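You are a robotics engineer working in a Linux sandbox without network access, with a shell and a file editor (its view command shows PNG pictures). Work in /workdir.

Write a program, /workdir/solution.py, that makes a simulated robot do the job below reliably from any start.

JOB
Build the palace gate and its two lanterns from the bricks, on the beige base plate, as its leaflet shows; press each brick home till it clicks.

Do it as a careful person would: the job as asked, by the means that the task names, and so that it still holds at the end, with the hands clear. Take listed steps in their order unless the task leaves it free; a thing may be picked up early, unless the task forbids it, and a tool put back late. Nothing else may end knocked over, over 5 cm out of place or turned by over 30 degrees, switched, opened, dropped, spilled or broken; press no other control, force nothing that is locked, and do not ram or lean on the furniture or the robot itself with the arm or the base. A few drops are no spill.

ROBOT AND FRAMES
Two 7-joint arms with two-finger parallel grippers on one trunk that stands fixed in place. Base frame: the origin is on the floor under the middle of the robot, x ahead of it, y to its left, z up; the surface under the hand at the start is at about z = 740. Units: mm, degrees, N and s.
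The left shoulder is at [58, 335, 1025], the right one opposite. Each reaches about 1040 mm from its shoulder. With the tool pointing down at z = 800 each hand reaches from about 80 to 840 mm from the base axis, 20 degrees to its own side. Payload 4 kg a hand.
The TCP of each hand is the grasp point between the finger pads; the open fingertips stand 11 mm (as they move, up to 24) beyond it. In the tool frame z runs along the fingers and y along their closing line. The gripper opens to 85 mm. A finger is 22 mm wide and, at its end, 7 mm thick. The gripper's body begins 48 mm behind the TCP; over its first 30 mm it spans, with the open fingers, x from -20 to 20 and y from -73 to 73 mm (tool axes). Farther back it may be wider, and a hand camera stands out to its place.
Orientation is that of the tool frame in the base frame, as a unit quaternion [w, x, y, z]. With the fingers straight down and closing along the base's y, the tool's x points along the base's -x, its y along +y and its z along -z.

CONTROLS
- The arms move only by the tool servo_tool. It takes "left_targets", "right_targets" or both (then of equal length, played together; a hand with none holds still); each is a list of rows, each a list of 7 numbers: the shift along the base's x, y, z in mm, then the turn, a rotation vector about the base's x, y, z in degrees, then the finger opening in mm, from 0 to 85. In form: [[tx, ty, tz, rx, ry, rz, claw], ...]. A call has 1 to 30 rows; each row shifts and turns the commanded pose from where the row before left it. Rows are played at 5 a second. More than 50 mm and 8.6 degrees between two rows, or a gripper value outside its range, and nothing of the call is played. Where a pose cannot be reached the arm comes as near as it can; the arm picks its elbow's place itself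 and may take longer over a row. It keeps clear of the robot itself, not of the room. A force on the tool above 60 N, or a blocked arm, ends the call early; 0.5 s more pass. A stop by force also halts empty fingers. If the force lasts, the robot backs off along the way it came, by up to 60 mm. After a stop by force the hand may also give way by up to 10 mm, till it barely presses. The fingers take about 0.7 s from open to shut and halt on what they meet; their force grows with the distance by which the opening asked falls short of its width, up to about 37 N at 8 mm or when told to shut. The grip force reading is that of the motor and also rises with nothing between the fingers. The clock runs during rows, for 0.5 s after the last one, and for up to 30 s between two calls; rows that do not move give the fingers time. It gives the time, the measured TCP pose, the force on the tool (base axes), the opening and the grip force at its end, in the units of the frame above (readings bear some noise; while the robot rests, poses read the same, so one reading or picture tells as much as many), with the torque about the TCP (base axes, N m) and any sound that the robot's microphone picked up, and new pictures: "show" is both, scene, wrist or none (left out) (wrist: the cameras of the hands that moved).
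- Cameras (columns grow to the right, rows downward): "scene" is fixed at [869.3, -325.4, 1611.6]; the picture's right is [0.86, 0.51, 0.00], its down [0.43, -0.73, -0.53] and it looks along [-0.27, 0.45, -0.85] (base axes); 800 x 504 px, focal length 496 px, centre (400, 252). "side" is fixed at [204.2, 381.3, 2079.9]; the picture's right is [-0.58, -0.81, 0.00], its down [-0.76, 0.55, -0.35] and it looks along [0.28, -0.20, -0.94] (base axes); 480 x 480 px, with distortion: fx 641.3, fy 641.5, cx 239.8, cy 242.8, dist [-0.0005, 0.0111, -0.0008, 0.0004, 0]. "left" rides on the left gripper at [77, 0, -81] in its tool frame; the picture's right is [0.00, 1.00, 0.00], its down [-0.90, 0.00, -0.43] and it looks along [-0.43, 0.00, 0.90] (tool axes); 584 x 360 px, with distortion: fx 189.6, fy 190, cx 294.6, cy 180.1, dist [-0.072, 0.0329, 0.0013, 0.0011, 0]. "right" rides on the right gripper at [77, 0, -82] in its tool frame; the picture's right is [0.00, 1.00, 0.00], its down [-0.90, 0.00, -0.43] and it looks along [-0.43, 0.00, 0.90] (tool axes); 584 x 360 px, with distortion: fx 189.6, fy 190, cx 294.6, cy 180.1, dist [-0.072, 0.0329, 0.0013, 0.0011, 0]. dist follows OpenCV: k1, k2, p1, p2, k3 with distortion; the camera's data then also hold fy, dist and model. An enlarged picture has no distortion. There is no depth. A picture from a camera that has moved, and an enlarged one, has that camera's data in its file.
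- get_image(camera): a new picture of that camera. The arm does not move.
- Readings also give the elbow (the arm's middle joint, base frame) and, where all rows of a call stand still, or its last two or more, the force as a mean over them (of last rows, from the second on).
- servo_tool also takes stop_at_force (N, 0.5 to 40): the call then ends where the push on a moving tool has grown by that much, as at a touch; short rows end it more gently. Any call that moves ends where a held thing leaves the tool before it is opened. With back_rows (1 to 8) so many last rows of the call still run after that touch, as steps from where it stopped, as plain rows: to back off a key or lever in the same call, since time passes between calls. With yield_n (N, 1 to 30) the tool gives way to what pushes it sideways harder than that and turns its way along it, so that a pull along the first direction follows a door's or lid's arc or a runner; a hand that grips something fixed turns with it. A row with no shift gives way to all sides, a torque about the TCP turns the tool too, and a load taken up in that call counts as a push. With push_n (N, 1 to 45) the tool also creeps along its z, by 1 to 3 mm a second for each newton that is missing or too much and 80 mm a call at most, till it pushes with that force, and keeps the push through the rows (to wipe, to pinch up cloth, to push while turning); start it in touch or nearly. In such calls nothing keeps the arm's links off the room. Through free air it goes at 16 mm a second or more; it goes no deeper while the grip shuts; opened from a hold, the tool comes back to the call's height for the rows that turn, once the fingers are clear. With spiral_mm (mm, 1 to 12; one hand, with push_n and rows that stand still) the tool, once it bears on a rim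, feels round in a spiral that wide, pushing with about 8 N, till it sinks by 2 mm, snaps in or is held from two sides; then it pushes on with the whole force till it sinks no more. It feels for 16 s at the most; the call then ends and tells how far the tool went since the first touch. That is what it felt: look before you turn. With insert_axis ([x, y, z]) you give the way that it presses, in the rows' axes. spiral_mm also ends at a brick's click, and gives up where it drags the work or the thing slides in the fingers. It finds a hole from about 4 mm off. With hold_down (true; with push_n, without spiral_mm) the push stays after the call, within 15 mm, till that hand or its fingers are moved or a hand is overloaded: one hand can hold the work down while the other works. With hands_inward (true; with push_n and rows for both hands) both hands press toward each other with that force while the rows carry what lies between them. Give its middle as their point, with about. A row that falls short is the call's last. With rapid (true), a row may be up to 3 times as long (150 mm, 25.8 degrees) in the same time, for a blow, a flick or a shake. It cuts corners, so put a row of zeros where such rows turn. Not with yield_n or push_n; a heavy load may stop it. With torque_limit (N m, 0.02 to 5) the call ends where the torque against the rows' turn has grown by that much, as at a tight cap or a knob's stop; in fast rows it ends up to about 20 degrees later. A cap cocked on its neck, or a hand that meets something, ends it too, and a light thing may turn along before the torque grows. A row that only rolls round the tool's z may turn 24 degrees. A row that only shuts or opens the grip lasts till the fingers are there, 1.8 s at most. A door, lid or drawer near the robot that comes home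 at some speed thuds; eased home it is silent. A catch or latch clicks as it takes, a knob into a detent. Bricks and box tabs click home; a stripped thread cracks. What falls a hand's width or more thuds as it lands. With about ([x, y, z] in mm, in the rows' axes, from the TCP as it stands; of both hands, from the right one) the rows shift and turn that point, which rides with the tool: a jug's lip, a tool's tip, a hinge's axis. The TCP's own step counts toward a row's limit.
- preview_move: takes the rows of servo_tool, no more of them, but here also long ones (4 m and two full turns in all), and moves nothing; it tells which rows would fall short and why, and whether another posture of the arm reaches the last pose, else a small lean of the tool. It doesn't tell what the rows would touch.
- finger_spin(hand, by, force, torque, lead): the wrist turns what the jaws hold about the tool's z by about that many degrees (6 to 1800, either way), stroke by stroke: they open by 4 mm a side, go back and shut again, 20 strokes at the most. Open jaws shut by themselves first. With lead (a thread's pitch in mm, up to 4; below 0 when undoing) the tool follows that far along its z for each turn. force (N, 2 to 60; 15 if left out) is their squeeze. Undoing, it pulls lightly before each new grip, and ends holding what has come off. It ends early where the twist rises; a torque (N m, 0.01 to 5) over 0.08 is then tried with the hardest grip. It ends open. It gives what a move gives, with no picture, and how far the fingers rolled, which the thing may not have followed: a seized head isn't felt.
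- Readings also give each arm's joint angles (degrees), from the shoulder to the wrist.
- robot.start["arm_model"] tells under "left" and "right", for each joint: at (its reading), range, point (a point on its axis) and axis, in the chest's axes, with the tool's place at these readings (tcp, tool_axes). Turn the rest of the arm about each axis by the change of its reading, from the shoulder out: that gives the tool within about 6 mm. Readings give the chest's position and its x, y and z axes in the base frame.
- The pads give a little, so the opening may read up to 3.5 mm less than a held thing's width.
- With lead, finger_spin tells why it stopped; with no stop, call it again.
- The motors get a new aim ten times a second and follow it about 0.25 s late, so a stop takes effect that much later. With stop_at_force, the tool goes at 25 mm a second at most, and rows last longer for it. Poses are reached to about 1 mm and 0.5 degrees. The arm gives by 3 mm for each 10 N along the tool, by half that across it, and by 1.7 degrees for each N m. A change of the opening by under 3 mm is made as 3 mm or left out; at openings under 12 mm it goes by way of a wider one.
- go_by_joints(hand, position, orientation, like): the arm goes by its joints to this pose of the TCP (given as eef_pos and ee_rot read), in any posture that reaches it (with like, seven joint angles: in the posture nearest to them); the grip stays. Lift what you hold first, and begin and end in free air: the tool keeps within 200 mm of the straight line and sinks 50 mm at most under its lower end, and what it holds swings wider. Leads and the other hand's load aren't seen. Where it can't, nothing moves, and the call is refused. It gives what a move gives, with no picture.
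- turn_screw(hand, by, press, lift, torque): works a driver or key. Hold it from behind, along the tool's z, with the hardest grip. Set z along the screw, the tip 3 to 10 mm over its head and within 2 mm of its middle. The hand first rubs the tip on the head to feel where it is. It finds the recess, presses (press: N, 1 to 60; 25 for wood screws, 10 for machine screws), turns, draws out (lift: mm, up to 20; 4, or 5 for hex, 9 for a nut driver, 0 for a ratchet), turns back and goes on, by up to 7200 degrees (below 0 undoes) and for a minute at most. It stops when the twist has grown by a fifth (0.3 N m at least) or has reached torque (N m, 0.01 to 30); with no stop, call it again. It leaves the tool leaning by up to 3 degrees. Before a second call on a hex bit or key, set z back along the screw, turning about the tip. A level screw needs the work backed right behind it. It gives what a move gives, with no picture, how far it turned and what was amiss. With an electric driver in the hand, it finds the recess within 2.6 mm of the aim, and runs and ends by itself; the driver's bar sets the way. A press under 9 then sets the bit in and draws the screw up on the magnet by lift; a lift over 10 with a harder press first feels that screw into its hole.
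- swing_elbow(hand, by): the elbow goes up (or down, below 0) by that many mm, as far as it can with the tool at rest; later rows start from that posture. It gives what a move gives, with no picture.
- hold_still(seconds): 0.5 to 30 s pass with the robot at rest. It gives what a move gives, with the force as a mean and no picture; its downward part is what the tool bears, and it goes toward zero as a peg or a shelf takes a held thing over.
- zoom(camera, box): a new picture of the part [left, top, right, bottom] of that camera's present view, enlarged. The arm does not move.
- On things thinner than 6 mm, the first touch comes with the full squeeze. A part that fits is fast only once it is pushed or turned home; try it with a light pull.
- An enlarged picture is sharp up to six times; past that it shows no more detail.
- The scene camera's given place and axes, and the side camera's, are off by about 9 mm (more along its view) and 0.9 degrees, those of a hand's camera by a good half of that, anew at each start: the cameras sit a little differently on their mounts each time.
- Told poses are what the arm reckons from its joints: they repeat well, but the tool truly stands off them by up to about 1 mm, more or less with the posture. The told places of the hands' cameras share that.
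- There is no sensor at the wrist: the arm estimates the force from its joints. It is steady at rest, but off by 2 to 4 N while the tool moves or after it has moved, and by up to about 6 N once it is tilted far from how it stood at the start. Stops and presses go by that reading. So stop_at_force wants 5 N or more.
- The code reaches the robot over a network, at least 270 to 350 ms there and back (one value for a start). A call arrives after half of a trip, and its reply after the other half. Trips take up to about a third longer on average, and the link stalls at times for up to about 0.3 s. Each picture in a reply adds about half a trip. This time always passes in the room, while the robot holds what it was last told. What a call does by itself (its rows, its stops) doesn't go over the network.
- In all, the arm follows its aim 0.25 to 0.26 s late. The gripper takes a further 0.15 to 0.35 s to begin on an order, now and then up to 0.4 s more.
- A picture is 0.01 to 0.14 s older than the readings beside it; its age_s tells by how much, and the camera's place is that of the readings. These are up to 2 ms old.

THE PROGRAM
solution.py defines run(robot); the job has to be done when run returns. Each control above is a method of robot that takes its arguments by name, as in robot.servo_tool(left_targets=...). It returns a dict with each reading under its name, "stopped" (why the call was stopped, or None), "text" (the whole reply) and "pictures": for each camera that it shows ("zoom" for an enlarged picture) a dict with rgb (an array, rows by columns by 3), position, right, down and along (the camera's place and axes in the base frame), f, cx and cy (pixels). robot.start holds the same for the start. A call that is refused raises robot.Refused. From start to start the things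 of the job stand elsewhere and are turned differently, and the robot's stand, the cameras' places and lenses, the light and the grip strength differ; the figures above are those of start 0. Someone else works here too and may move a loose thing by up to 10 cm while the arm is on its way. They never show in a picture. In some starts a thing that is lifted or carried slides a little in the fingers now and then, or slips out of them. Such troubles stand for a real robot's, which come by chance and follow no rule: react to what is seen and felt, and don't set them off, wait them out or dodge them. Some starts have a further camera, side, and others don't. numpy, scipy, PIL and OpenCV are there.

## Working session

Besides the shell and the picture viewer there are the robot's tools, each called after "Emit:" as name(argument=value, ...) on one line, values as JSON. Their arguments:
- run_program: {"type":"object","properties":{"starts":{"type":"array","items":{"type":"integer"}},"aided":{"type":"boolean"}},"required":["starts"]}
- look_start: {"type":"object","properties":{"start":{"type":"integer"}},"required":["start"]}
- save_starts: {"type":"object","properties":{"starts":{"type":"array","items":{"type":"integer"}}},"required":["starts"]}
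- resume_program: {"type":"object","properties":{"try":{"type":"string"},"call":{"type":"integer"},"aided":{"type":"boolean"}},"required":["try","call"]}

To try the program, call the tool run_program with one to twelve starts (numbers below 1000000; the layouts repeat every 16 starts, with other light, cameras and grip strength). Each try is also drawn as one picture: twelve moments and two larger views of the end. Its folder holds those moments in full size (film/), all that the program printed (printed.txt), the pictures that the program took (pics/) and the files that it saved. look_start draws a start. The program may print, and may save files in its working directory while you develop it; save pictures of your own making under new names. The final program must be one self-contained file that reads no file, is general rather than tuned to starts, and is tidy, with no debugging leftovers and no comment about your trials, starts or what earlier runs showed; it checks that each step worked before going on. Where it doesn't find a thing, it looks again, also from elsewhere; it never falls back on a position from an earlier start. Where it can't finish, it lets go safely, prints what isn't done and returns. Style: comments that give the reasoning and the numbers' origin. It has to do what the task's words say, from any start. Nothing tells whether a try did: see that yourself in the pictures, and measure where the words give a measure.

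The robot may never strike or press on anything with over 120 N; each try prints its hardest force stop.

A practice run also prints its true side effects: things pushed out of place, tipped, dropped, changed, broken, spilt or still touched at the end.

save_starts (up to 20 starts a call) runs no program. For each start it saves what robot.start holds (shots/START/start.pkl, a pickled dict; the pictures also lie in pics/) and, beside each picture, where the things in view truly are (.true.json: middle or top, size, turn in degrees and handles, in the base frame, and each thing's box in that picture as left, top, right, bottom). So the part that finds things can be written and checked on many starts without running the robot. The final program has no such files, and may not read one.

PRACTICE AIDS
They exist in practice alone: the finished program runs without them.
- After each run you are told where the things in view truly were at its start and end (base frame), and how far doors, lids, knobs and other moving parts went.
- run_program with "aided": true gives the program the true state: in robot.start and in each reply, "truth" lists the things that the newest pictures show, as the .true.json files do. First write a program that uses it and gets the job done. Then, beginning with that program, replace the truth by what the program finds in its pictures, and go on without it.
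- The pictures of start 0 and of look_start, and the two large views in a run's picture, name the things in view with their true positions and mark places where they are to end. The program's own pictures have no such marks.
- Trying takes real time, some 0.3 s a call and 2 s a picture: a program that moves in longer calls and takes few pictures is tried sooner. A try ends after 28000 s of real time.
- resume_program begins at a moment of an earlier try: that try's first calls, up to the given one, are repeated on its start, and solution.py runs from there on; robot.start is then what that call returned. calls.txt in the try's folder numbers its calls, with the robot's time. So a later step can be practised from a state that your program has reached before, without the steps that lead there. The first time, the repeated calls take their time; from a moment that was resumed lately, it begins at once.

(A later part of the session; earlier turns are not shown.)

```bash
cd /workdir && cat src/c_find.py src/d_arm.py
```

```text
# ------------------------------------------------------------------ finding things on the table

def peaks(view, image, least, weight=None):
    """Points at brick height where an image's mean over a brick's width is highest, the highest first."""
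    shrink = 0.4 / view.scale(view.on_level(view.size / 2, TABLE))

    def smooth(values):
        return cv2.GaussianBlur(cv2.resize(values, None, fx=shrink, fy=shrink, interpolation=cv2.INTER_AREA),
                                (0, 0), 4.0)

    mean = smooth(image)
    if weight is not None:
        weight = smooth(weight)
        mean /= weight + 0.1 * weight.max() + 1e-9
    rows, columns = np.nonzero((mean >= cv2.dilate(mean, np.ones((9, 9)))) & (mean > least))
    order = np.argsort(-mean[rows, columns])
    spots = view.on_level((np.stack([columns, rows], 1)[order] + 0.5) / shrink, TABLE + COURSE * 0.7)
    return spots[view.shows(spots)]


def busy_spots(view, known=(), least=0.1):
    """Points round which the picture is rich in sharp edges, other than those of known (shape, pose) parts."""
    gx, gy, level = view.slopes
    sharp = np.float32(np.mean(gx * gx + gy * gy, 2) > max(0.18, 1.4 * level) ** 2)
    for shape, place in known:
        outline = cv2.convexHull(np.int32(view.project(carry(place, shape.hull))))
        cv2.fillConvexPoly(sharp, outline, 0)
        cv2.polylines(sharp, [outline], True, 0, 9)
    return peaks(view, sharp, least)


def covered_spots(fit):
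    """Points round which a fitted thing's edges are missing from the picture: something lies on it."""
    view = fit.view
    missing, expected = np.zeros((2, *view.size[::-1]), np.float32)
    if fit.match:
        cells = tuple(np.int32(view.project(fit.points)).T[::-1])
        np.add.at(missing, cells, 1 - fit.weights)
        np.add.at(expected, cells, 1)
    return peaks(view, missing, 0.45, expected)


def colours_at(view, points):
    """The picture's colours (0 to 255) at those of the points that it shows."""
    points = points[view.shows(points)]
    if not len(points):
        return np.zeros((0, 3))
    return view.sample(view.rgb, view.project(points)[None])[0].astype(float)


def colour_name(view, points, ring):
    """The colour of a patch, or "plain" for black, grey and white; and its lightness against a ring round it."""
    inside, outside = colours_at(view, points), colours_at(view, ring)
    if min(len(inside), len(outside)) < 4:
        return None, 1.0
    light = np.median(inside.max(1)) / (np.median(outside.max(1)) + 1)
    # Gloss only pales a colour, so the more saturated half tells the hue.
    depth = np.ptp(inside, axis=1) / (inside.max(1) + 12)
    deep = depth >= np.median(depth)
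    if np.median(depth[deep]) < 0.25:
        return "plain", light
    hue = cv2.cvtColor(np.float32(inside[deep].mean(0))[None, None], cv2.COLOR_RGB2HSV)[0, 0, 0]
    name, middle = min(HUES.items(), key=lambda item: abs(wrap(hue - item[1])))
    return (name if abs(wrap(hue - middle)) < 25 else None), light


def disc(radius, step=2.0):
    points = np.mgrid[-radius:radius + 0.1:step, -radius:radius + 0.1:step, 0:1].reshape(3, -1).T
    return points[norm(points) <= radius]


def looks_like(view, kind, place):
    """Whether the picture has that kind's colour where such a brick would be."""
    shape, colour = KINDS[kind], kind.split()[0]
    low, high = shape.body.corners.min(0) + 2, shape.body.corners.max(0) - 2
    points = np.mgrid[low[0]:high[0]:9j, low[1]:high[1]:7j, low[2]:high[2]:4j].reshape(3, -1).T
    ring = carry(place, shape.middle) + circle(40) * (shape.radius + 16)
    name, light = colour_name(view, carry(place, points[shape.body.distance(points) < -1.5]), ring)
    if colour in HUES:
        return name == colour
    # Glare and shade shift the lightness a lot; the shapes tell these three apart anyway.
    low, high = {"black": (0, 1.0), "grey": (0.45, 1.35), "white": (0.85, 9)}[colour]
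    hollow = (view.eye - place[:3, 3]) @ place[:3, 2] < 0      # its shaded inside is in view
    return name == "plain" and low * (0.5 if hollow else 1) < light < high


def best_row(view, parts, fit, ways=ON_TABLE):
    """Studs fit about as well when shifted by a row; the outlines decide."""
    for _ in range(4):
        steps = [pose((i * PITCH, j * PITCH, 0)) for i in (-1, 0, 1) for j in (-1, 0, 1) if i or j]
        other = max((Fit(view, parts, fit.pose @ step) for step in steps), key=lambda f: f.evidence)
        if other.evidence < 0.7 * fit.evidence:
            break
        other = refine(view, parts, other.pose, ways, 1.0)
        if other.match < fit.match + 0.01:
            break
        fit = other
    return fit


class Brick:
    """A loose brick."""

    def __init__(self, kind, place, quality=1.0):
        self.kind, self.shape, self.pose, self.quality = kind, KINDS[kind], place, quality

    @property
    def middle(self):
        return carry(self.pose, self.shape.middle)

    @property
    def up(self):
        """Its own direction that points upward."""
        return self.pose[2, :3]

    @property
    def standing(self):
        """Whether it is upright on the table."""
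        return self.up[2] > 0.9999 and abs(self.pose[2, 3] - TABLE) < 0.1

    def distance(self, points):
        return self.shape.body.distance(carry(inv(self.pose), points))


def identify(view, spot):
    """The upright brick at a spot, if any."""
    colour, _ = colour_name(view, spot + disc(12), spot + circle(24) * 45)
    best, evidence = None, -np.inf
    for kind, shape in KINDS.items():
        own = kind.split()[0]
        if colour != (own if own in HUES else "plain"):
            continue
        # Steps of yaw that move a corner by 4 mm. A spot lies over the studs rather than the middle.
        angles = np.arange(0, shape.symmetry, np.degrees(4 / shape.radius))
        pivot = shape.studs.mean(0) * (0.5, 0, 0)
        guesses = spun(flat(spot[0] - pivot[0], spot[1], TABLE, 0), angles, pivot)
        fit = locate(view, alone(shape), guesses, 0.7 * shape.half[0] + 7, keep=2)
        if fit and len(shape.studs) > 4:
            fit = best_row(view, alone(shape), fit)
        if fit and fit.evidence > evidence and fit.match > 0.45 and looks_like(view, kind, fit.pose):
            best, evidence = Brick(kind, fit.pose, fit.match * fit.share), fit.evidence
    return best


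def find_bricks(view, wanted):
    """The upright bricks in a picture; `wanted` tells which spots are worth a search."""
    found = []
    for spot in busy_spots(view):
        if wanted(spot) and all(b.distance([*spot[:2], TABLE + 3]) > 4 for b in found):
            found += filter(None, [identify(view, spot)])
    return [b for b in found if b.quality > 0.4]


def tilts(shape):
    """Directions of a shape that may point up when it leans on something, about 12 degrees apart."""
    return [turn(Z, azimuth) @ turn(Y, polar) @ Z for polar in range(12, 180, 12) for azimuth in np.linspace(
        0, shape.symmetry, int(np.ceil(shape.symmetry / 12 * np.sin(np.radians(polar)))), endpoint=False)]


def supports(view, spot, known):
    """Where the ray through a spot passes just over the table or a known part: (point, level) pairs."""
    found = []
    for shape, place in [(None, None), *known]:
        level = TABLE if shape is None else carry(place, shape.hull)[:, 2].max()
        point = view.on_level(view.project(spot), level + COURSE * 0.7)
        near = shape is None or shape.bounds.distance(carry(inv(place), (*point[:2], level - 2))) < 12
        if near and all(abs(level - other) > 15 for _, other in found):
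            found.append((point, level))
    return found


def fit_fallen(view, spot, kind, known, leaning):
    """The fit of a brick at a spot that lies on any face, on the table or on known parts, or else leans."""
    shape, fits = KINDS[kind], []
    parts, yaws = alone(shape), np.arange(0, 360, np.degrees(4 / shape.radius))
    ups = tilts(shape) if leaning else [
        up for up in shape.rests if up[2] or np.degrees(np.arctan2(up[1], up[0]) + 0.01) % 360 < shape.symmetry]
    turns = [turn(Z, yaw) @ rot for rot in map(righting, ups) for yaw in yaws]
    for point, level in supports(view, spot, known):
        guesses = [shape.lying(rot, point, level) for rot in turns]
        for guess in scan(view, parts, guesses, 0.7 * shape.half[0] + 9, 12 if leaning else 8):
            fit = refine(view, parts, guess, ON_TABLE, 2.5)
            fits.append(refine(view, parts, refine(view, parts, fit.pose, FREE).pose, FREE, 1.0))

    def possible(fit):
        middle = carry(fit.pose, shape.middle)
        return (fit.match > 0.48 and fit.share > 0.5 and carry(fit.pose, shape.hull)[:, 2].min() > TABLE - 10
                and all(other.body.distance(carry(inv(place), middle)) > 1 for other, place in known)
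                and looks_like(view, kind, fit.pose))

    return strongest(filter(possible, fits))


def find_fallen(view, spots, kind, known):
    """A brick of a kind, however it lies, at one of the spots (the likeliest first), or None."""
    colour = kind.split()[0]
    # The beige of the plate round a black, grey or white brick may pass for yellow.
    names = (colour,) if colour in HUES else ("plain", "yellow", None)
    spots = [spot for spot in spots if colour_name(view, spot + disc(12), spot + circle(24) * 45)[0] in names]
    best = None
    for leaning, count in ((False, 12), (True, 3)):     # the search through all tilts takes seconds a spot
        for spot in spots[:count]:
            best = strongest(filter(None, [best, fit_fallen(view, spot, kind, known, leaning)]))
        if best and best.match > 0.68:
            break
        if best:
            spots.insert(0, carry(best.pose, KINDS[kind].middle))
    return best


def settle(view, shape, fit, known):
    """Frees a fit in all ways; but a brick that fits about as well flat on the bare table lies there."""
    parts = alone(shape)
    free = refine(view, parts, refine(view, parts, fit.pose, FREE).pose, FREE, 1.0)
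    place = shape.settled(free.pose)
    point = view.on_level(view.project(carry(free.pose, shape.middle)), carry(place, shape.middle)[2])
    level = refine(view, parts, shape.lying(place[:3, :3], point))
    corners = carry(level.pose, shape.hull) + 2 * Z
    clear = all(other.body.distance(carry(inv(at), corners)).min() > -1.5 for other, at in known)
    return level if clear and level.match > free.match - 0.08 else free


def distinct(bricks):
    """Of bricks that overlap, the best seen."""
    kept = []
    for brick in sorted(bricks, key=lambda b: -b.quality):
        if all(min(k.distance(brick.middle), brick.distance(k.middle)) > 8 for k in kept):
            kept.append(brick)
    return kept


# A map of the table in the base frame, as far as the arms reach.
CELL = 3.0
MAP = np.mgrid[200:1100:CELL, -750:750:CELL].transpose(1, 2, 0)


def from_above(view, z):
    """The picture laid on the map at a level, and where it shows anything."""
    points = np.dstack([MAP, np.full(MAP.shape[:2], z)])
    shown = view.shows(points.reshape(-1, 3), 4).reshape(MAP.shape[:2])
    smooth = cv2.GaussianBlur(np.float32(view.rgb), (0, 0), 1.2)
    return view.sample(smooth, view.project(points)), shown


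def beige_patches(views):
    """(x, y, yaw) of the beige patches that are large enough to be the plate, the largest first."""
    mask = np.zeros(MAP.shape[:2], np.uint8)
    for view in views:
        rgb, shown = from_above(view, TABLE + THIN + 2)
        hue, depth, _ = cv2.split(cv2.cvtColor(rgb, cv2.COLOR_RGB2HSV))
        mask |= shown & (hue > 30) & (hue < 62) & (depth > 0.16) & (depth < 0.6)
    mask = cv2.morphologyEx(mask, cv2.MORPH_CLOSE, np.ones((3, 3)))
    mask = cv2.morphologyEx(mask, cv2.MORPH_OPEN, cv2.getStructuringElement(cv2.MORPH_ELLIPSE, (7, 7)))
    patches = []
    outlines = cv2.findContours(mask, cv2.RETR_EXTERNAL, cv2.CHAIN_APPROX_SIMPLE)[0]
    for outline in sorted(outlines, key=cv2.contourArea, reverse=True):
        if cv2.contourArea(outline) * CELL ** 2 > 0.2 * 4 * np.prod(PLATE.half):
            centre, sides, angle = cv2.minAreaRect(np.float32(MAP[outline[:, 0, 1], outline[:, 0, 0]]))
            patches.append((*centre, angle + 90 * (sides[0] < sides[1])))
    return patches


def find_bare_plate(view):
    """The plate's free pose in a picture from a camera that may sit 15 mm off its told place."""
    best = None
    for x, y, yaw in beige_patches([view])[:2]:
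        for depth in (0, -7, 7, -14, 14):
            guess = flat(x, y, TABLE, yaw)
            guess = shifted(guess, depth * unit(guess[:3, 3] - view.eye))
            fit = locate(view, alone(PLATE), spun(guess, (-4, -2, 0, 2, 4)), 12, 1, FREE[[0, 1, 2, 5]])
            if fit and (best is None or fit.evidence > best.evidence):
                best = fit
            if best and best.match > 0.75:
                break
    if best is None or best.match < 0.4:
        return None
    best = best_row(view, alone(PLATE), refine(view, alone(PLATE), best.pose, FREE, 1.0), FREE)
    best = refine(view, alone(PLATE), best.pose, FREE, 0.7)
    return best if best.match > 0.6 else None


def fit_assembly(view, parts, guesses, radius):
    """The fit of the plate and the bricks on it; the camera may be a little off in height and tilt."""
    guess = (scan(view, parts, guesses, radius, 1, True) + guesses)[0]
    fit = best_row(view, parts, refine(view, parts, guess, FREE[[0, 1, 2, 5]], 2.0, (30, 30, 1, 30)))
    return refine(view, parts, fit.pose, FREE, 0.8, (30, 30, 1, 0.2, 0.2, 30))


def find_assembly(view, parts, last):
    """The same fit, near the plate's last pose or else wherever the picture is beige."""
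    fit = fit_assembly(view, parts, spun(last, (-2, 0, 2)), 7)
    for x, y, yaw in beige_patches([view])[:1] if fit.match < 0.5 else ():
        fits = [fit_assembly(view, parts, spun(flat(x, y, TABLE, yaw + quarter), range(-6, 7, 2)), 24)
                for quarter in (0, 90, 180, 270)]
        fit = strongest([fit] + [other for other in fits if other.match > 0.5 and other.share > 0.4])
    return fit


def mount_error(fits):
    """How a hand's camera sits off its told pose, and the plate's pose, from views of the plate from all round."""
    def misfit(p):
        error, plate = pose(p[:3], turn(p[3:6])), flat(p[6], p[7], TABLE, p[8])
        rows = [p[:3] / 6, p[3:6] / 0.6]    # the mounts' stated scatter
        for fit in fits:
            seen = fit.view.camera @ error @ inv(fit.view.camera) @ fit.pose
            tilt = np.degrees(seen[:2, 2])
            rows += [(seen[:3, 3] - plate[:3, 3]) / 0.4, tilt / 0.15, [wrap(yaw_of(seen) - p[8], 180) / 0.1]]
        return np.concatenate(rows)

    first = fits[0].pose
    p = least_squares(misfit, [0, 0, 0, 0, 0, 0, *first[:2, 3], yaw_of(first)]).x
    return pose(p[:3], turn(p[3:6])), flat(p[6], p[7], TABLE, p[8])


def step_map(views, axis, before, beyond):
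    """How much lighter (log) the map is some cells beyond each cell than some before it, along x or y."""
    total, count = np.zeros((2, *MAP.shape[:2]), np.float32)
    for view in views:
        rgb, shown = from_above(view, TABLE)
        light = np.log(rgb.mean(2) + 10)
        both = np.roll(shown, -beyond, axis) & np.roll(shown, before, axis)
        total += both * np.clip(np.roll(light, -beyond, axis) - np.roll(light, before, axis), -0.25, 0.25)
        count += both
    return total / np.maximum(count, 1)


def best_line(image, length, angles, allowed):
    """The stretch (mean value, middle, yaw) along which a map is highest."""
    best, half = (-np.inf, None, None), int(length / CELL / 2)
    for angle in angles:
        kernel = np.zeros((2 * half + 1,) * 2, np.float32)
        cells = np.round(half + np.arange(-half, half + 1)[:, None] * turn(Z, angle)[:2, 0]).astype(int)
        np.add.at(kernel, tuple(cells.T), 1 / len(cells))
        score = np.where(allowed, cv2.filter2D(image, -1, kernel, borderType=cv2.BORDER_CONSTANT), -np.inf)
        at = np.unravel_index(score.argmax(), score.shape)
        best = max(best, (score[at], MAP[at], angle), key=lambda item: item[0])
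    return best


# The leaflet is an A3 tent card whose pages lean by 20 degrees; x points from its front foot to its back.
LEAFLET_WIDTH = 420.0
LEAFLET = Solid([(0, 0), (204, 0), (102, 280)], 1, -LEAFLET_WIDTH / 2, LEAFLET_WIDTH / 2)


def find_leaflet(views, plate):
    """The leaflet's pose: its foot is the long line with white paper beyond and darker table before it."""
    steps = np.minimum(step_map(views, 0, 2, 1), step_map(views, 0, 8, 1))
    score, middle, yaw = best_line(steps, LEAFLET_WIDTH, np.arange(50, 130.1, 1.0), MAP[..., 0] > plate[0])
    return flat(*middle, TABLE, yaw - 90) if score > 0.1 else None


def find_wall(views, side, beyond):
    """The pose (y into the wall) of a wall along the table's left (+1) or right (-1) end, if there is one."""
    steps = np.abs(step_map(views, 1, 2, 2))
    allowed = (np.abs(MAP[..., 0] - 600) < CELL) & (MAP[..., 1] * side > beyond)
    score, middle, yaw = best_line(steps, 300, np.arange(-8, 8.1, 1.0), allowed)
    return flat(*middle, TABLE, yaw + 90 - 90 * side) if score > 0.1 else None


# ------------------------------------------------------------------ the arm and the hand

UPPER_ARM, FOREARM, HAND_LENGTH = 420.8, 314.4, 309.5      # from the arm model; the last is wrist to TCP
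REACH = 724.0       # shoulder to wrist; 11 mm short of the straight arm
JOINT_LIMITS = np.array([170, 121, 170, 140, 170, 113, 166])     # a few degrees inside the ranges
CAMERA = pose((77, 0, -81.5), np.array([[0, 1, 0], [-0.903, 0, -0.43], [-0.43, 0, 0.903]]).T)    # in the tool frame
DOWN = turn(Y, 180)     # the tool's axes with the fingers straight down


def tip_length(opening):
    """How far the fingertips stand beyond the TCP; they swing on an arc."""
    return np.interp(opening, (0, 20, 32, 44, 60, 85), (23.8, 24.0, 23.3, 21.8, 18.8, 10.9))


# A finger's section from its tip back: (distance from the tip, thickness).
FINGER = ((0, 7), (10, 9), (20, 13), (29, 17), (38, 21))


def hand_balls(opening):
    """Rows of (x, y, z, radius) that cover the hand, in the tool frame."""
    half, tip = opening / 2, tip_length(opening)
    knuckle = 59 + max(opening - 44, 0) * 0.2
    side = [(x, half + t, tip - back, 0) for back, thick in FINGER for t in (0, thick) for x in (-11, 0, 11)]
    side += [(x, y, z, 8) for x in (-12, 0, 12) for y, z in (
        (half + 24, tip - 51), ((half + 24 + knuckle) / 2, (tip - 126) / 2), (knuckle, -75), (half + 8, tip - 48),
        (45, -85), (25, -60))]
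    side += [(x, 12, z, 5) for x in (-52, -40) for z in (-85, -100, -115)]                 # box on the back
    side += [(x, 9, z, 5) for x in (55, 73, 86, 98) for z in (-85, -107)]                  # camera
    side += [(x, y, z, 12) for x in (45, 70) for y in (12, 34) for z in (-152, -173)]      # wrist housing
    side = np.array(side, float)
    column = [(0, 0, -68, 20), (0, 0, -112, 42), (0, 0, -150, 46), (0, 0, -190, 49), (0, 0, -230, 52),
              (0, 0, -270, 58), (0, 0, -HAND_LENGTH, 62)]
    return np.vstack([side, side * (1, -1, 1, 1), column])


def hand_solids(opening):
    """The parts of the hand that its own camera sees, a little larger than they are."""
    half, tip = opening / 2, tip_length(opening)
    solids = [box(-26, 26, -48, 48, -120, -46)]
    for s in (1, -1):
        for width, outline in (
                (12.5, [(half + 0.6, tip + 1.5), (half + 9, tip + 1.5), (half + 24, tip - 38), (half + 0.6, tip - 39)]),
                (22, [(half + 3, tip - 37), (half + 34, tip - 41), (78, -75), (5, -75)])):
            solids.append(Solid(np.array(outline) * (s, 1), 0, -width, width))
    return solids


def axis_turns(axis, degrees):
    return Rotation.from_rotvec(np.outer(degrees, axis), degrees=True).as_matrix()


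class Arm:
    """An arm as a ball joint at shoulder and wrist with a hinge between, which is true to about 12 mm."""

    def __init__(self, name, shoulder):
        self.name, self.shoulder = name, np.asarray(shoulder, float)
        self.side = 1 if name == "left" else -1
        self.signs = np.array([-self.side, 1, self.side, 1, self.side, 1, self.side])

    def _elbow_circle(self, tool):
        line = tool[:3, 3] - tool[:3, 2] * HAND_LENGTH - self.shoulder
        length = norm(line)
        along = line / length
        up = unit(Z - along * along[2])
        return length, along, up, np.cross(up, along) * self.side

    def stretch(self, tool):
        return norm(tool[:3, 3] - tool[:3, 2] * HAND_LENGTH - self.shoulder)

    def swivel(self, tool, elbow):
        """How far the elbow leans outward from its highest place."""
        _, _, up, out = self._elbow_circle(tool)
        return np.degrees(np.arctan2((elbow - self.shoulder) @ out, (elbow - self.shoulder) @ up))

    def joints(self, tool, swivel):
        length, along, up, out = self._elbow_circle(tool)
        ahead = np.clip((UPPER_ARM ** 2 - FOREARM ** 2 + length ** 2) / (2 * length), 0, UPPER_ARM - 0.1)
        lean = np.radians(swivel)
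        upper = along * ahead + np.sqrt(UPPER_ARM ** 2 - ahead ** 2) * (up * np.cos(lean) + out * np.sin(lean))
        angles, frame = [], np.eye(3)
        for link in (upper, along * length - upper, tool[:3, 2]):
            d = link @ frame
            roll, bend = np.degrees([np.arctan2(d[1], d[0]), np.arctan2(np.hypot(d[0], d[1]), d[2])])
            frame = frame @ turn(Z, roll) @ turn(Y, bend)
            angles += [roll, bend]
        angles.append(yaw_of(frame.T @ tool[:3, :3]) + 180)
        return wrap(np.array(angles) * self.signs)

    def places(self, joints):
        """Elbows, wrists and tool poses for rows of joint angles."""
        q = np.atleast_2d(joints) * self.signs
        upper = axis_turns(Z, q[:, 0]) @ axis_turns(Y, q[:, 1])
        fore = upper @ axis_turns(Z, q[:, 2]) @ axis_turns(Y, q[:, 3])
        hand = fore @ axis_turns(Z, q[:, 4]) @ axis_turns(Y, q[:, 5]) @ axis_turns(Z, q[:, 6] - 180)
        elbows = self.shoulder + upper[:, :, 2] * UPPER_ARM
        wrists = elbows + fore[:, :, 2] * FOREARM
        tools = np.tile(np.eye(4), (len(q), 1, 1))
        tools[:, :3, :3], tools[:, :3, 3] = hand, wrists + hand[:, :, 2] * HAND_LENGTH
        return elbows, wrists, tools

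    def give(self, tool, swivel, force):
        """The shift and the turn by which the tool yields to a force: each joint is a spring, and so is the tool."""
        elbows, wrists, _ = self.places(self.joints(tool, swivel))
        shift, spin = 0.15 * force + 0.18 * (force @ tool[:3, 2]) * tool[:3, 2], np.zeros(3)
        for joint, softness in ((self.shoulder, 1e-6), (elbows[0], 1e-6), (wrists[0], 2.8e-6)):     # rad / N mm
            lever = tool[:3, 3] - joint
            bend = softness * np.cross(lever, force)
            shift, spin = shift + np.cross(bend, lever), spin + np.degrees(bend)
        return shift, spin

    def balls(self, joints, hand):
        """Centres and radii of the balls that cover the arm and the hand, for rows of joint angles."""
        elbows, wrists, tools = self.places(joints)
        centres = [np.einsum("nij,kj->nki", tools[:, :3, :3], hand[:, :3]) + tools[:, None, :3, 3],
                   elbows[:, None] + (self.shoulder - elbows)[:, None] * np.array([0, 0.2, 0.4, 0.6])[:, None],
                   elbows[:, None] + (wrists - elbows)[:, None] * np.array([0.2, 0.4, 0.6, 0.8])[:, None]]
        radii = np.r_[hand[:, 3], 80, 70, 65, 65, 62, 60, 60, 60]
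        return np.concatenate(centres, 1).reshape(-1, 3), np.tile(radii, len(tools))


class Room:
    """What an arm has to keep clear of: the table, large things, bricks and the other arm."""

    def __init__(self, large, small, other_arm):
        self.other_arm = other_arm
        self.large = [(solid, inv(place)) for solid, place in large]
        self.normals = np.array([solid.normals @ place[:3, :3].T for solid, place in small]).reshape(-1, 3)
        self.offsets = np.array([solid.offsets + solid.normals @ place[:3, :3].T @ place[:3, 3]
                                 for solid, place in small]).reshape(-1)
        self.top = max([carry(place, solid.corners)[:, 2].max() for solid, place in small], default=TABLE)

    def gaps(self, centres, radii):
        """The least gaps to the large things and the other arm, to the bricks and to the table."""
        wide = min([(solid.distance(carry(back, centres)) - radii).min() for solid, back in self.large],
                   default=99.0)
        (others, sizes), big = self.other_arm, radii > 4
        squares = np.sum(centres[big] ** 2, 1)[:, None] + np.sum(others ** 2, 1) - 2 * centres[big] @ others.T
        wide = min(wide, (np.sqrt(np.abs(squares)) - radii[big, None] - sizes).min() - 15)
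        low, close = centres[:, 2] - radii < self.top + 30, 30.0
        if low.any() and len(self.offsets):
            apart = (centres[low] @ self.normals.T - self.offsets).reshape(low.sum(), -1, 6).max(2)
            close = min(close, (apart.min(1) - radii[low]).min())
        return wide, close, (centres[:, 2] - radii).min() - TABLE


# Gaps to keep: large things are placed to about 4 mm, bricks seen from near by to 1 mm.
WIDE_GAP, CLOSE_GAP, TRAVEL_GAP = 10.0, 2.5, 8.0


def postures(arm, tools, hand, room, close=CLOSE_GAP):
    """The best (cost, swivel, joint angles) in which an arm passes through the tool poses, or None."""
    stretch = [arm.stretch(tool) for tool in tools]
    if max(stretch) > REACH or min(stretch) < 255:
        return None
    for swivel in (0, -25, 25):
        joints = np.array([arm.joints(tool, swivel) for tool in tools])
        if (np.abs(joints) > JOINT_LIMITS).any() or np.ptp(joints, axis=0).max() > 90:
            continue
        wide, near, low = room.gaps(*arm.balls(joints, hand))
        if near < close or low < 0:
            return None
        if wide >= WIDE_GAP:
            cost = (0.25 * max(max(stretch) - 695, 0) + 0.12 * abs(swivel) + 0.4 * max(25 - wide, 0)
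                    + 0.8 * max(close + 6 - near, 0) + 0.15 * max(np.abs(joints[:, 6]).max() - 150, 0))
            return cost, swivel, joints
    return None


def within_reach(arm, tool, reach=REACH - 4):
    """The tool pose, drawn in level toward the shoulder as far as the arm's reach demands."""
    line = tool[:3, 3] - tool[:3, 2] * HAND_LENGTH - arm.shoulder
    excess = norm(line[:2]) - np.sqrt(max(reach ** 2 - line[2] ** 2, 0))
    return shifted(tool, -max(excess, 0) * unit(line * (1, 1, 0)))


def route(arm, start, goal, hand, room, floor):
    """Stops (tool pose, swivel) from one such pair to another, as low over `floor` as is clear, or None.

    Between stops the joints turn evenly, so the way of every ball is known.
    """
    ends = [room.gaps(*arm.balls(arm.joints(*stop), hand)) for stop in (start, goal)]
    needed = np.minimum((WIDE_GAP, TRAVEL_GAP, TRAVEL_GAP), np.min(ends, 0) - 1.5)

    def clear(a, b):
        qa, qb = arm.joints(*a), arm.joints(*b)
        count = int(3 + norm(a[0][:3, 3] - b[0][:3, 3]) / 12 + np.abs(qa - qb).max() / 5)
        joints = np.linspace(qa, qb, count)
        return (np.abs(joints[1:]) < JOINT_LIMITS + 4).all() and all(room.gaps(*arm.balls(joints, hand)) >= needed)

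    def link(a, b, inward, depth):
        """Stops after a up to b. Even turns make the tool sag or bulge, so long ways are split."""
        middle = arm.places((arm.joints(*a) + arm.joints(*b)) / 2)[2][0]
        level = (a[0][2, 3] + b[0][2, 3]) / 2
        if not inward and abs(middle[2, 3] - level) < 20 and clear(a, b):
            return [b]
        if depth == 0:
            return None
        middle[2, 3] = level
        middle[:2, 3] += inward * unit(arm.shoulder[:2] * (1, 0.5) - middle[:2, 3])
        stop = within_reach(arm, middle), (a[1] + b[1]) / 2
        first = link(a, stop, 0, depth - 1)
        second = first and link(stop, b, 0, depth - 1)
        return second and first + second

    def raised(stop, rise, inward):
        tool = shifted(stop[0], Z * rise + inward * unit((arm.shoulder * (1, 0.5, 0) - stop[0][:3, 3]) * (1, 1, 0)))
        return within_reach(arm, tool), stop[1]

    heights = start[0][2, 3], goal[0][2, 3]
    levels = sorted({max(level, floor) for level in (*heights, *np.arange(min(heights) + 30, TABLE + 330, 35))})
    for aside, inward in ((0, 0), (0, 90), (60, 0), (60, 90), (120, 150)):
        for level in levels:
            stops = [start]
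            if level > heights[0] + 1 or aside:
                stops.append(raised(start, max(level - heights[0], 0), aside))
            leave = len(stops)
            if level > heights[1] + 1 or aside:
                stops.append(raised(goal, max(level - heights[1], 0), aside))
            stops.append(goal)
            way = []
            for k, (a, b) in enumerate(zip(stops, stops[1:]), 1):
                part = link(a, b, inward, 2) if k == leave else link(a, b, 0, 0)
                if not part:
                    break
                way += part
            else:
                return way
    return None
```

```bash
cd /workdir && cat src/e_plan.py src/f_hand.py
```

```text
# ------------------------------------------------------------------ choosing grips

HOVER = 38.0        # lift that takes fingertips and a held brick 14 mm over the bricks that lie about
SEAT_HOVER = 30.0
WIDEST = 69.0       # leaves the open fingers 8 mm a side
PAD = np.mgrid[-10:11:2, 0:1, -29:0:2].reshape(3, -1).T     # points 2 mm apart on a finger's pad, from its tip


class Grip:
    """A way to hold a brick; `tool` is the tool's pose, and all directions are, in the brick's frame.

    The fingers close along `across` and point along `down`, a little past the brick's middle. Their
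    tips stay `lowest` over its lowest point while `up` points upward, and while `release` does.
    """

    def __init__(self, shape, across, down, up, release, lowest, cost, along=0.0, roll=0.0):
        extent = shape.hull @ across
        self.width, self.release, self.lowest = np.ptp(extent), release, lowest
        self.opening = self.width + 16
        self.cost = cost + 0.6 * abs(along) + 2 * abs(roll) + 8 * (abs(self.width - 32) > 4)
        rolled = turn(np.cross(across, up), roll)
        axes = rolled @ np.column_stack([np.cross(across, down), across, down])
        tips = shape.middle + X * along + across * (extent.min() + self.width / 2 - shape.middle @ across)
        if shape.form == "slope":
            tips += Z * (LIP - COURSE) / 2 if self.width > 40 else -X * 8     # by its low end, or by its full height
        tips += axes[:, 2] * min(8, 0.4 * np.ptp(shape.body.corners @ down))
        for way in (up, release, up):
            dip = 11 * abs(axes[:, 0] @ way) + (self.opening / 2 + 7) * abs(axes[:, 1] @ way)
            rise = way - across * (way @ across)
            tips += rise * max((shape.hull @ way).min() + lowest + dip - tips @ way, 0) / (rise @ way)
        self.tool = pose(tips - axes[:, 2] * tip_length(self.width), axes)
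        # Shutting, the fingers turn the brick square to them and centre it.
        self.in_tool = inv(self.tool) @ pose(shape.middle, rolled) @ pose(-shape.middle)
        self.in_tool[1, 3] = -extent.min() - self.width / 2
        self.hover = max(HOVER, (shape.hull @ up).max() - tips @ up + 14)
        # A hold is firm where each pad bears on 30 square mm or more.
        pads = (PAD + (0, side * (self.width / 2 - 0.4), tip_length(self.width)) for side in (-1, 1))
        solid = shape.bounds if abs(across[2]) > 0.9 else shape.body
        self.firm = all(4 * np.sum(solid.distance(carry(inv(self.in_tool), pad)) < 0) > 30 for pad in pads)

    def holding(self, in_tool=None):
        """The same grip once it holds the brick: at this pose in the tool frame, or as meant."""
        grip = copy.copy(self)
        grip.in_tool = self.in_tool if in_tool is None else in_tool
        grip.tool = inv(grip.in_tool)
        return grip

    def lift(self, place):
        """The way up from a brick at this pose to the hover, along the faces of the fingers."""
        across = (place @ self.tool)[:3, 1]
        return unit(Z - across * across[2]) * self.hover


def lean_cost(lean):
    return 0.5 * abs(lean) + 0.02 * lean ** 2


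def closing_lines(shape, step):
    """The directions along which the fingers meet two faces; on a round brick, every `step` degrees."""
    lines = [turn(Z, yaw) @ Y for yaw in range(0, 360, step if shape.form == "round" else 90)]
    return [line for line in lines + [Z, -Z] * (shape.form == "box") if np.ptp(shape.hull @ line) < WIDEST]


def building_grips(kind, on_plate):
    """Grips across two studs' width, with the hand leaning about the closing line if reach needs it."""
    shape = KINDS[kind]
    # The fingertips stay clear of the plate's studs, or of the brick below.
    lowest = 1.2 if shape.height < COURSE else STUD_HEIGHT + 2.2 if on_plate else 4.0
    grips = [Grip(shape, line, turn(line, lean) @ -Z, Z, Z, lowest, lean_cost(lean) + 3 * (np.abs(line).max() < 0.9))
             for line in closing_lines(shape, 45) if abs(np.ptp(shape.hull @ line) - 32) < 1
             for lean in (0, 5, -5, 10, -10, 15, -15, 20, -20, 26, -26)]
    return sorted(grips, key=lambda grip: grip.cost)


def turns_left(shape, rest):
    """How often a brick that rests so has to be laid on its next face before it stands."""
    too_long = abs(rest[1]) > 0.9 and 2 * shape.half[0] > WIDEST     # to be turned about its length
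    return 0 if rest[2] > 0.9 else 2 if rest[2] < -0.5 or too_long else 1


def tipping_angle(shape, rest, side):
    """How far a brick that rests so may lean away from `side` and still fall back."""
    heights, centre = shape.hull @ rest, shape.middle + Z * 1.5     # the studs and the closed top weigh
    base = shape.hull[heights < heights.min() + 0.5]
    return np.degrees(np.arctan2(((centre - base) @ side).max(), centre @ rest - heights.min()))


def fetching_grips(shape, up, standing):
    """Grips that bring a brick to a better place; if it lies, they turn it onto its next face where they can."""
    low = shape.height < COURSE or shape.form == "slope"
    heights = (1.2 if low else 2.5,) if standing else (2.5, 3.5, 4.5, 8, 13)
    spare = shape.half[0] / 2 - 7
    grips = []
    for line in closing_lines(shape, 15):
        level = unit(up - line * (up @ line))
        for rest in shape.rests if abs(line @ up) < 0.6 else ():
            angle = angle_between(level, rest)
            gain = turns_left(shape, shape.rest_near(up)) - turns_left(shape, rest)
            if abs(rest @ line) > 0.01 or angle > (120 if gain > 0 else 45) or gain < 0:
                continue
            # The hand cannot lean far enough for a whole quarter turn; the brick falls the last bit by itself.
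            if angle > 50:
                tipping = tipping_angle(shape, rest, unit(level - rest * (level @ rest)))
                angle -= min(0.55 * tipping, 25, angle - 50)
            angle *= np.sign(np.cross(level, rest) @ line)
            alongs = (0, -spare, spare) if standing and spare > 4.5 and shape.form == "box" and abs(line[1]) > 0.9 else (0,)
            grips += [Grip(shape, line, turn(line, angle / 2 + lean) @ -level, up, turn(line, angle) @ level, lowest,
                           lean_cost(lean) + 0.7 * (lowest - heights[0]) + 60 * turns_left(shape, rest), along, roll)
                      for lean in (0, 8, -8, 16, -16, 24, -24, 32, -32) for lowest in heights for along in alongs
                      for roll in ((0, 10, -10, 20, -20) if standing else (0,))]

    def clears_table(grip):
        balls = hand_balls(grip.opening)
        heights = carry(inv(grip.in_tool), balls[:, :3]) @ grip.release - balls[:, 3]
        return heights.min() > (shape.hull @ grip.release).min() + 1

    return sorted((grip for grip in grips if grip.firm and clears_table(grip)), key=lambda grip: grip.cost)


def brick_balls(shape, in_tool):
    low, high = shape.bounds.corners.min(0), shape.bounds.corners.max(0)
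    points = np.stack(np.meshgrid(*(np.linspace(a, b, int((b - a) / 16) + 2) for a, b in zip(low, high))), -1)
    points = carry(in_tool, points.reshape(-1, 3))
    return np.column_stack([points, np.zeros(len(points))])


def can_take(arm, place, grip, room, close=CLOSE_GAP):
    """The posture in which a brick at this pose can be taken or let go, or None."""
    tools = [shifted(place @ grip.tool, grip.lift(place) * share) for share in (0, 0.5, 1)]
    return postures(arm, tools, hand_balls(grip.opening), room, close)


def can_seat(arm, seat, grip, room, close=1.0):
    tools = [shifted(seat @ grip.tool, Z * height) for height in (0, SEAT_HOVER)]
    return postures(arm, tools, hand_balls(grip.width + 8), room, close)


def symmetric(shape, place):
    return [place @ flat(0, 0, 0, yaw) for yaw in range(0, 360, shape.symmetry)]


# ------------------------------------------------------------------ moving and looking

class Setback(Exception):
    """A step did not work; the job looks round `point`, if there is one, and plans anew."""

    def __init__(self, what, point=None):
        super().__init__(what)
        self.point = point


class Hand:
    """One arm's readings, moves and camera."""

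    def __init__(self, robot, name):
        self.robot, self.name = robot, name
        start = robot.start
        joints = start["arm_model"][name]["point"]
        self.arm = Arm(name, np.array(start["chest position"]) + (*joints[0][:2], joints[1][2]))
        # Drawn in and high in front of its shoulder, where the other arm has no business.
        self.rest_pose = pose((self.arm.shoulder[0] + 360, self.arm.shoulder[1], TABLE + 270), turn(Z, 180) @ DOWN)
        self.lens = start["pictures"][name]
        self.mount = np.eye(4)      # how the camera sits off its told pose
        self.clicks = self.pops = 0
        self.read(start)
        self.aim = self.tool        # where the commanded pose puts the tool in free air
        self.asked = min(self.opening, 85.0)
        self.held = None            # the brick in the fingers,
        self.grip = None            # the grip that was meant for it,
        self.in_tool = None         # and its measured pose in the tool frame
        self.parked = False

    def read(self, reply):
        w, *xyz = reply[self.name + "_ee_rot"]
        self.tool = pose(reply[self.name + "_eef_pos"], Rotation.from_quat([*xyz, w]).as_matrix())
        self.opening, self.squeeze = reply[self.name + "_opening"], reply[self.name + "_grip_force"]
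        self.swivel = self.arm.swivel(self.tool, np.array(reply[self.name + "_elbow"]))
        self.stopped = reply["stopped"]
        heard = str(reply.get("heard", ""))
        self.clicks += heard.count("click")
        self.pops += heard.count("pop")
        self.force = np.array(reply.get(self.name + "_mean force", reply[self.name + "_force"]), float)  #DBG
        log("   ", self.name[0], reply["time"], self.tool[:3, 3], "F", self.force, "T", reply[self.name + "_ft_torque"], "op", self.opening, reply[self.name + "_grip_force"], "sw %.0f" % self.swivel, {k: v for k, v in reply.items() if not k.startswith(("left", "right", "chest", "text", "pictures", "truth", "time", "arm_model")) and v} or "")  #DBG

    def load(self):
        """The held brick as a list of (shape, pose)."""
        return [(self.held.shape, self.tool @ self.in_tool)] if self.held else []

    def balls(self):
        balls = hand_balls(self.opening)
        return np.vstack([balls, brick_balls(self.held.shape, self.in_tool)]) if self.held else balls

    def check_load(self):
        if self.held and self.opening < self.grip.width - 5:
            brick, self.held = self.held, None
            raise Setback(f"the {brick.kind} slipped out", carry(self.tool @ self.in_tool, brick.shape.middle))

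    # -------------------------------------------------------------- moves

    def rows(self, rows, touching=False, **options):
        rows = [[float(value) for value in row] for row in rows]
        self.read(self.robot.servo_tool(**{self.name + "_targets": rows}, **options))
        for row in rows:
            self.aim = pose(self.aim[:3, 3] + row[:3], turn(row[3:6]) @ self.aim[:3, :3])
        # Each move ends about 0.3 mm off its aim at random, so a reading only draws the aim part of the way.
        miss = (self.tool - self.aim)[:3, 3]
        if self.stopped or not touching:
            share = 1.0 if self.stopped or norm(miss) > 2 else 0.3
            self.aim = pose(self.aim[:3, 3] + share * miss,
                            turn(rotvec(self.tool[:3, :3] @ self.aim[:3, :3].T), share) @ self.aim[:3, :3])
        self.check_load()

    def nudge(self, shift, spin=(0, 0, 0), pace=15.0, **options):
        """Shifts and turns the commanded pose, by `pace` mm and 4 degrees a row at most."""
        shift, spin = np.array(shift, float), np.array(spin, float)
        count = int(np.clip(np.ceil(max(norm(shift) / pace, norm(spin) / 4)), 1, 30))
        self.parked = False
        self.rows([[*(shift / count), *(spin / count), self.asked]] * count, **options)

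    def move(self, tool, **options):
        """A short straight move through free air."""
        self.nudge((tool - self.aim)[:3, 3], rotvec(tool[:3, :3] @ self.aim[:3, :3].T), **options)

    def through(self, aims):
        """Takes the commanded pose through these poses, one a row, while the tool may be held back by a touch."""
        steps = [[*(b - a)[:3, 3], *rotvec(b[:3, :3] @ a[:3, :3].T), self.asked]
                 for a, b in zip([self.aim, *aims], aims)]
        self.rows(steps + [[0] * 6 + [self.asked]] * 2, touching=True)

    def leaning(self, tool, push):
        """The aim that makes the tool, held at this pose, push straight down with so many newtons."""
        shift, spin = self.arm.give(tool, self.swivel, Z * push)
        bent = max(1 - 3.5 / push, 0)       # friction in the joints bears the first 3.5 N
        return pose(tool[:3, 3] - shift * (bent, bent, 1), turn(-spin, bent) @ tool[:3, :3])

    def push_down(self, limit):
        """Pushes straight down, harder in steps of 6 N, till a brick clicks; then eases off."""
        top, clicks = self.tool[2, 3], self.clicks
        for push in np.linspace(12, limit, max(int((limit - 12) / 6 + 1.5), 2)):
            aim = self.leaning(self.tool, push)
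            self.through([pose((aim[:3, 3] + self.aim[:3, 3]) / 2, aim[:3, :3]), aim])
            log("   P %.0f" % push, "%.1f" % (top - self.tool[2, 3]), self.force, self.clicks - clicks)  #DBG
            # A held brick that has not begun to sink at 22 N stands on the tops of the studs.
            if self.clicks > clicks or self.stopped or (self.held and push > 22 and top - self.tool[2, 3] < 0.3):
                break
        self.through([self.leaning(self.tool, 2)])

    def follow(self, stops, splits=2):
        """Goes through a route's stops by the joints, which also settles where the elbow is."""
        self.parked = False
        for tool, swivel in stops:
            joints = self.arm.joints(tool, swivel)
            x, y, z, w = Rotation.from_matrix(tool[:3, :3]).as_quat()
            try:
                self.read(self.robot.go_by_joints(
                    hand=self.name, position=tool[:3, 3].tolist(), orientation=[float(v) for v in (w, x, y, z)],
                    like=np.clip(joints, -174, 174).tolist()))
            except self.robot.Refused as refusal:
                log("REFUSED", refusal)  #DBG
                if not splits:
                    raise Setback(f"the {self.name} arm refused a move ({refusal})") from None
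                middle = self.arm.places((self.arm.joints(self.tool, self.swivel) + joints) / 2)[2][0]
                self.follow([(middle, (self.swivel + swivel) / 2), (tool, swivel)], splits - 1)
            self.aim = self.tool
            self.check_load()
            if self.stopped or norm(self.tool[:3, 3] - tool[:3, 3]) > 6:
                raise Setback(f"the {self.name} arm stopped on its way ({self.stopped})", self.tool[:3, 3])

    def back_off(self):
        """Lifts a low hand out from among the bricks."""
        if self.tool[2, 3] < TABLE + 210:
            self.move(within_reach(self.arm, shifted(self.tool, Z * 30)))

    # -------------------------------------------------------------- the fingers

    def set_opening(self, opening):
        if abs(opening - self.asked) >= 3:
            self.asked = opening
            self.rows([[0] * 6 + [opening]])

    def grasp(self, brick, grip):
        self.set_opening(0)
        if abs(self.opening - grip.width) > 4:
            self.set_opening(grip.opening)
            raise Setback(f"the fingers did not close on the {brick.kind}", brick.middle)
        off = (inv(self.tool) @ brick.pose - inv(grip.tool))[:3, 3]
        self.held, self.grip, self.in_tool = brick, grip.holding(), shifted(grip.in_tool, off * (1, 0, 1))

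    def let_go(self, opening):
        self.held = None
        self.set_opening(opening)

    def set_down_here(self):
        """Lowers what is held till it touches something, and lets go."""
        brick, opening = self.held, self.grip.opening
        self.held = None
        drop = carry(self.tool @ self.in_tool, brick.shape.hull)[:, 2].min() - TABLE
        self.nudge(-Z * (drop + 3), stop_at_force=6)
        self.set_opening(opening)
        self.back_off()

    # -------------------------------------------------------------- the camera

    def look(self, boxes):
        """One view from enlargements of parts [left, top, right, bottom] of the camera's picture."""
        pictures = [self.robot.zoom(camera=self.name, box=[float(v) for v in part])["pictures"]["zoom"]
                    for part in boxes]
        axes = np.stack([pictures[0][key] for key in ("right", "down", "along")], 1)
        told = pose(pictures[0]["position"], Rotation.from_matrix(axes).as_matrix())
        view = View(*stitch(pictures), told @ self.mount, self.name)
        view.hiders = [(solid, self.tool) for solid in hand_solids(self.opening)]
        keep_view(view, self.tool, self.opening)  #DBG
        return view

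    def look_at(self, points, most=5.0, least=1.25):
        """A view of the points, enlarged between `least` and `most` times."""
        lens = self.lens
        size = np.array(lens["rgb"].shape[1::-1], float)
        local = carry(inv(self.tool @ CAMERA @ self.mount), points)
        rays = local[:, :2] / np.maximum(local[:, 2:], 10)
        spread = np.minimum(np.sum(rays ** 2, 1), 2.5)[:, None]
        rays *= 1 + lens["dist"][0] * spread + lens["dist"][1] * spread ** 2
        pixels = np.clip(rays * lens["f"] + (lens["cx"], lens["cy"]), 0, size)
        half = size / 2 * np.clip(((np.ptp(pixels, axis=0) + 6) / size).max(), 1 / most, 1 / least)
        middle = np.clip((pixels.min(0) + pixels.max(0)) / 2, half, size - half)
        return self.look([[*(middle - half), *(middle + half)]])

    def look_wide(self):
        """The table from under the camera out to the fingers, sharp enough to show studs from 340 mm."""
        return self.look([[u, v, u + 216, v + 133] for v in (0, 88) for u in (40, 186, 332)])

    def measure_held(self):
        """Measures where the brick sits in the fingers; False if it is not seen there."""
        (shape, place), = self.load()
        view, parts = self.look_at(carry(place, shape.hull * 1.15), most=4.0), alone(shape)
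        # The pads let it slide and pitch between them, and a round brick roll too.
        ways = np.kron(np.eye(2), self.tool[:3, :3].T)
        slack = (3, 2, 3, 0.3, 3, 3 if shape.form == "round" else 0.5)
        middle = carry(place, shape.middle)
        guesses = [pose(middle + self.tool[:3, 2] * deeper, turn(self.tool[:3, 1], pitch)) @ pose(-middle) @ place
                   for deeper in (-4, 0, 4) for pitch in (-8, -4, 0, 4, 8)]
        fit = strongest(refine(view, parts, refine(view, parts, guess, ways, 2.0, slack).pose, ways, 0.7, slack)
                        for guess in [place] + scan(view, parts, guesses, 9, 3, True))
        if len(shape.studs) > 4:
            fit = best_row(view, parts, fit, ways[[0, 2, 4]])
        log("held %.2f" % fit.match, (inv(self.tool) @ fit.pose)[:3, 3], "d", (inv(self.tool) @ fit.pose - self.in_tool)[:3, 3], rotvec((inv(self.tool) @ fit.pose)[:3, :3] @ self.in_tool[:3, :3].T))  #DBG
        note("held", view, parts, fit)  #DBG
        if fit.match < 0.38:
            self.rows([[0] * 6 + [self.asked]], touching=True)     # a new reading tells whether it has dropped
            return False
        self.in_tool = inv(self.tool) @ fit.pose
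        return True
```

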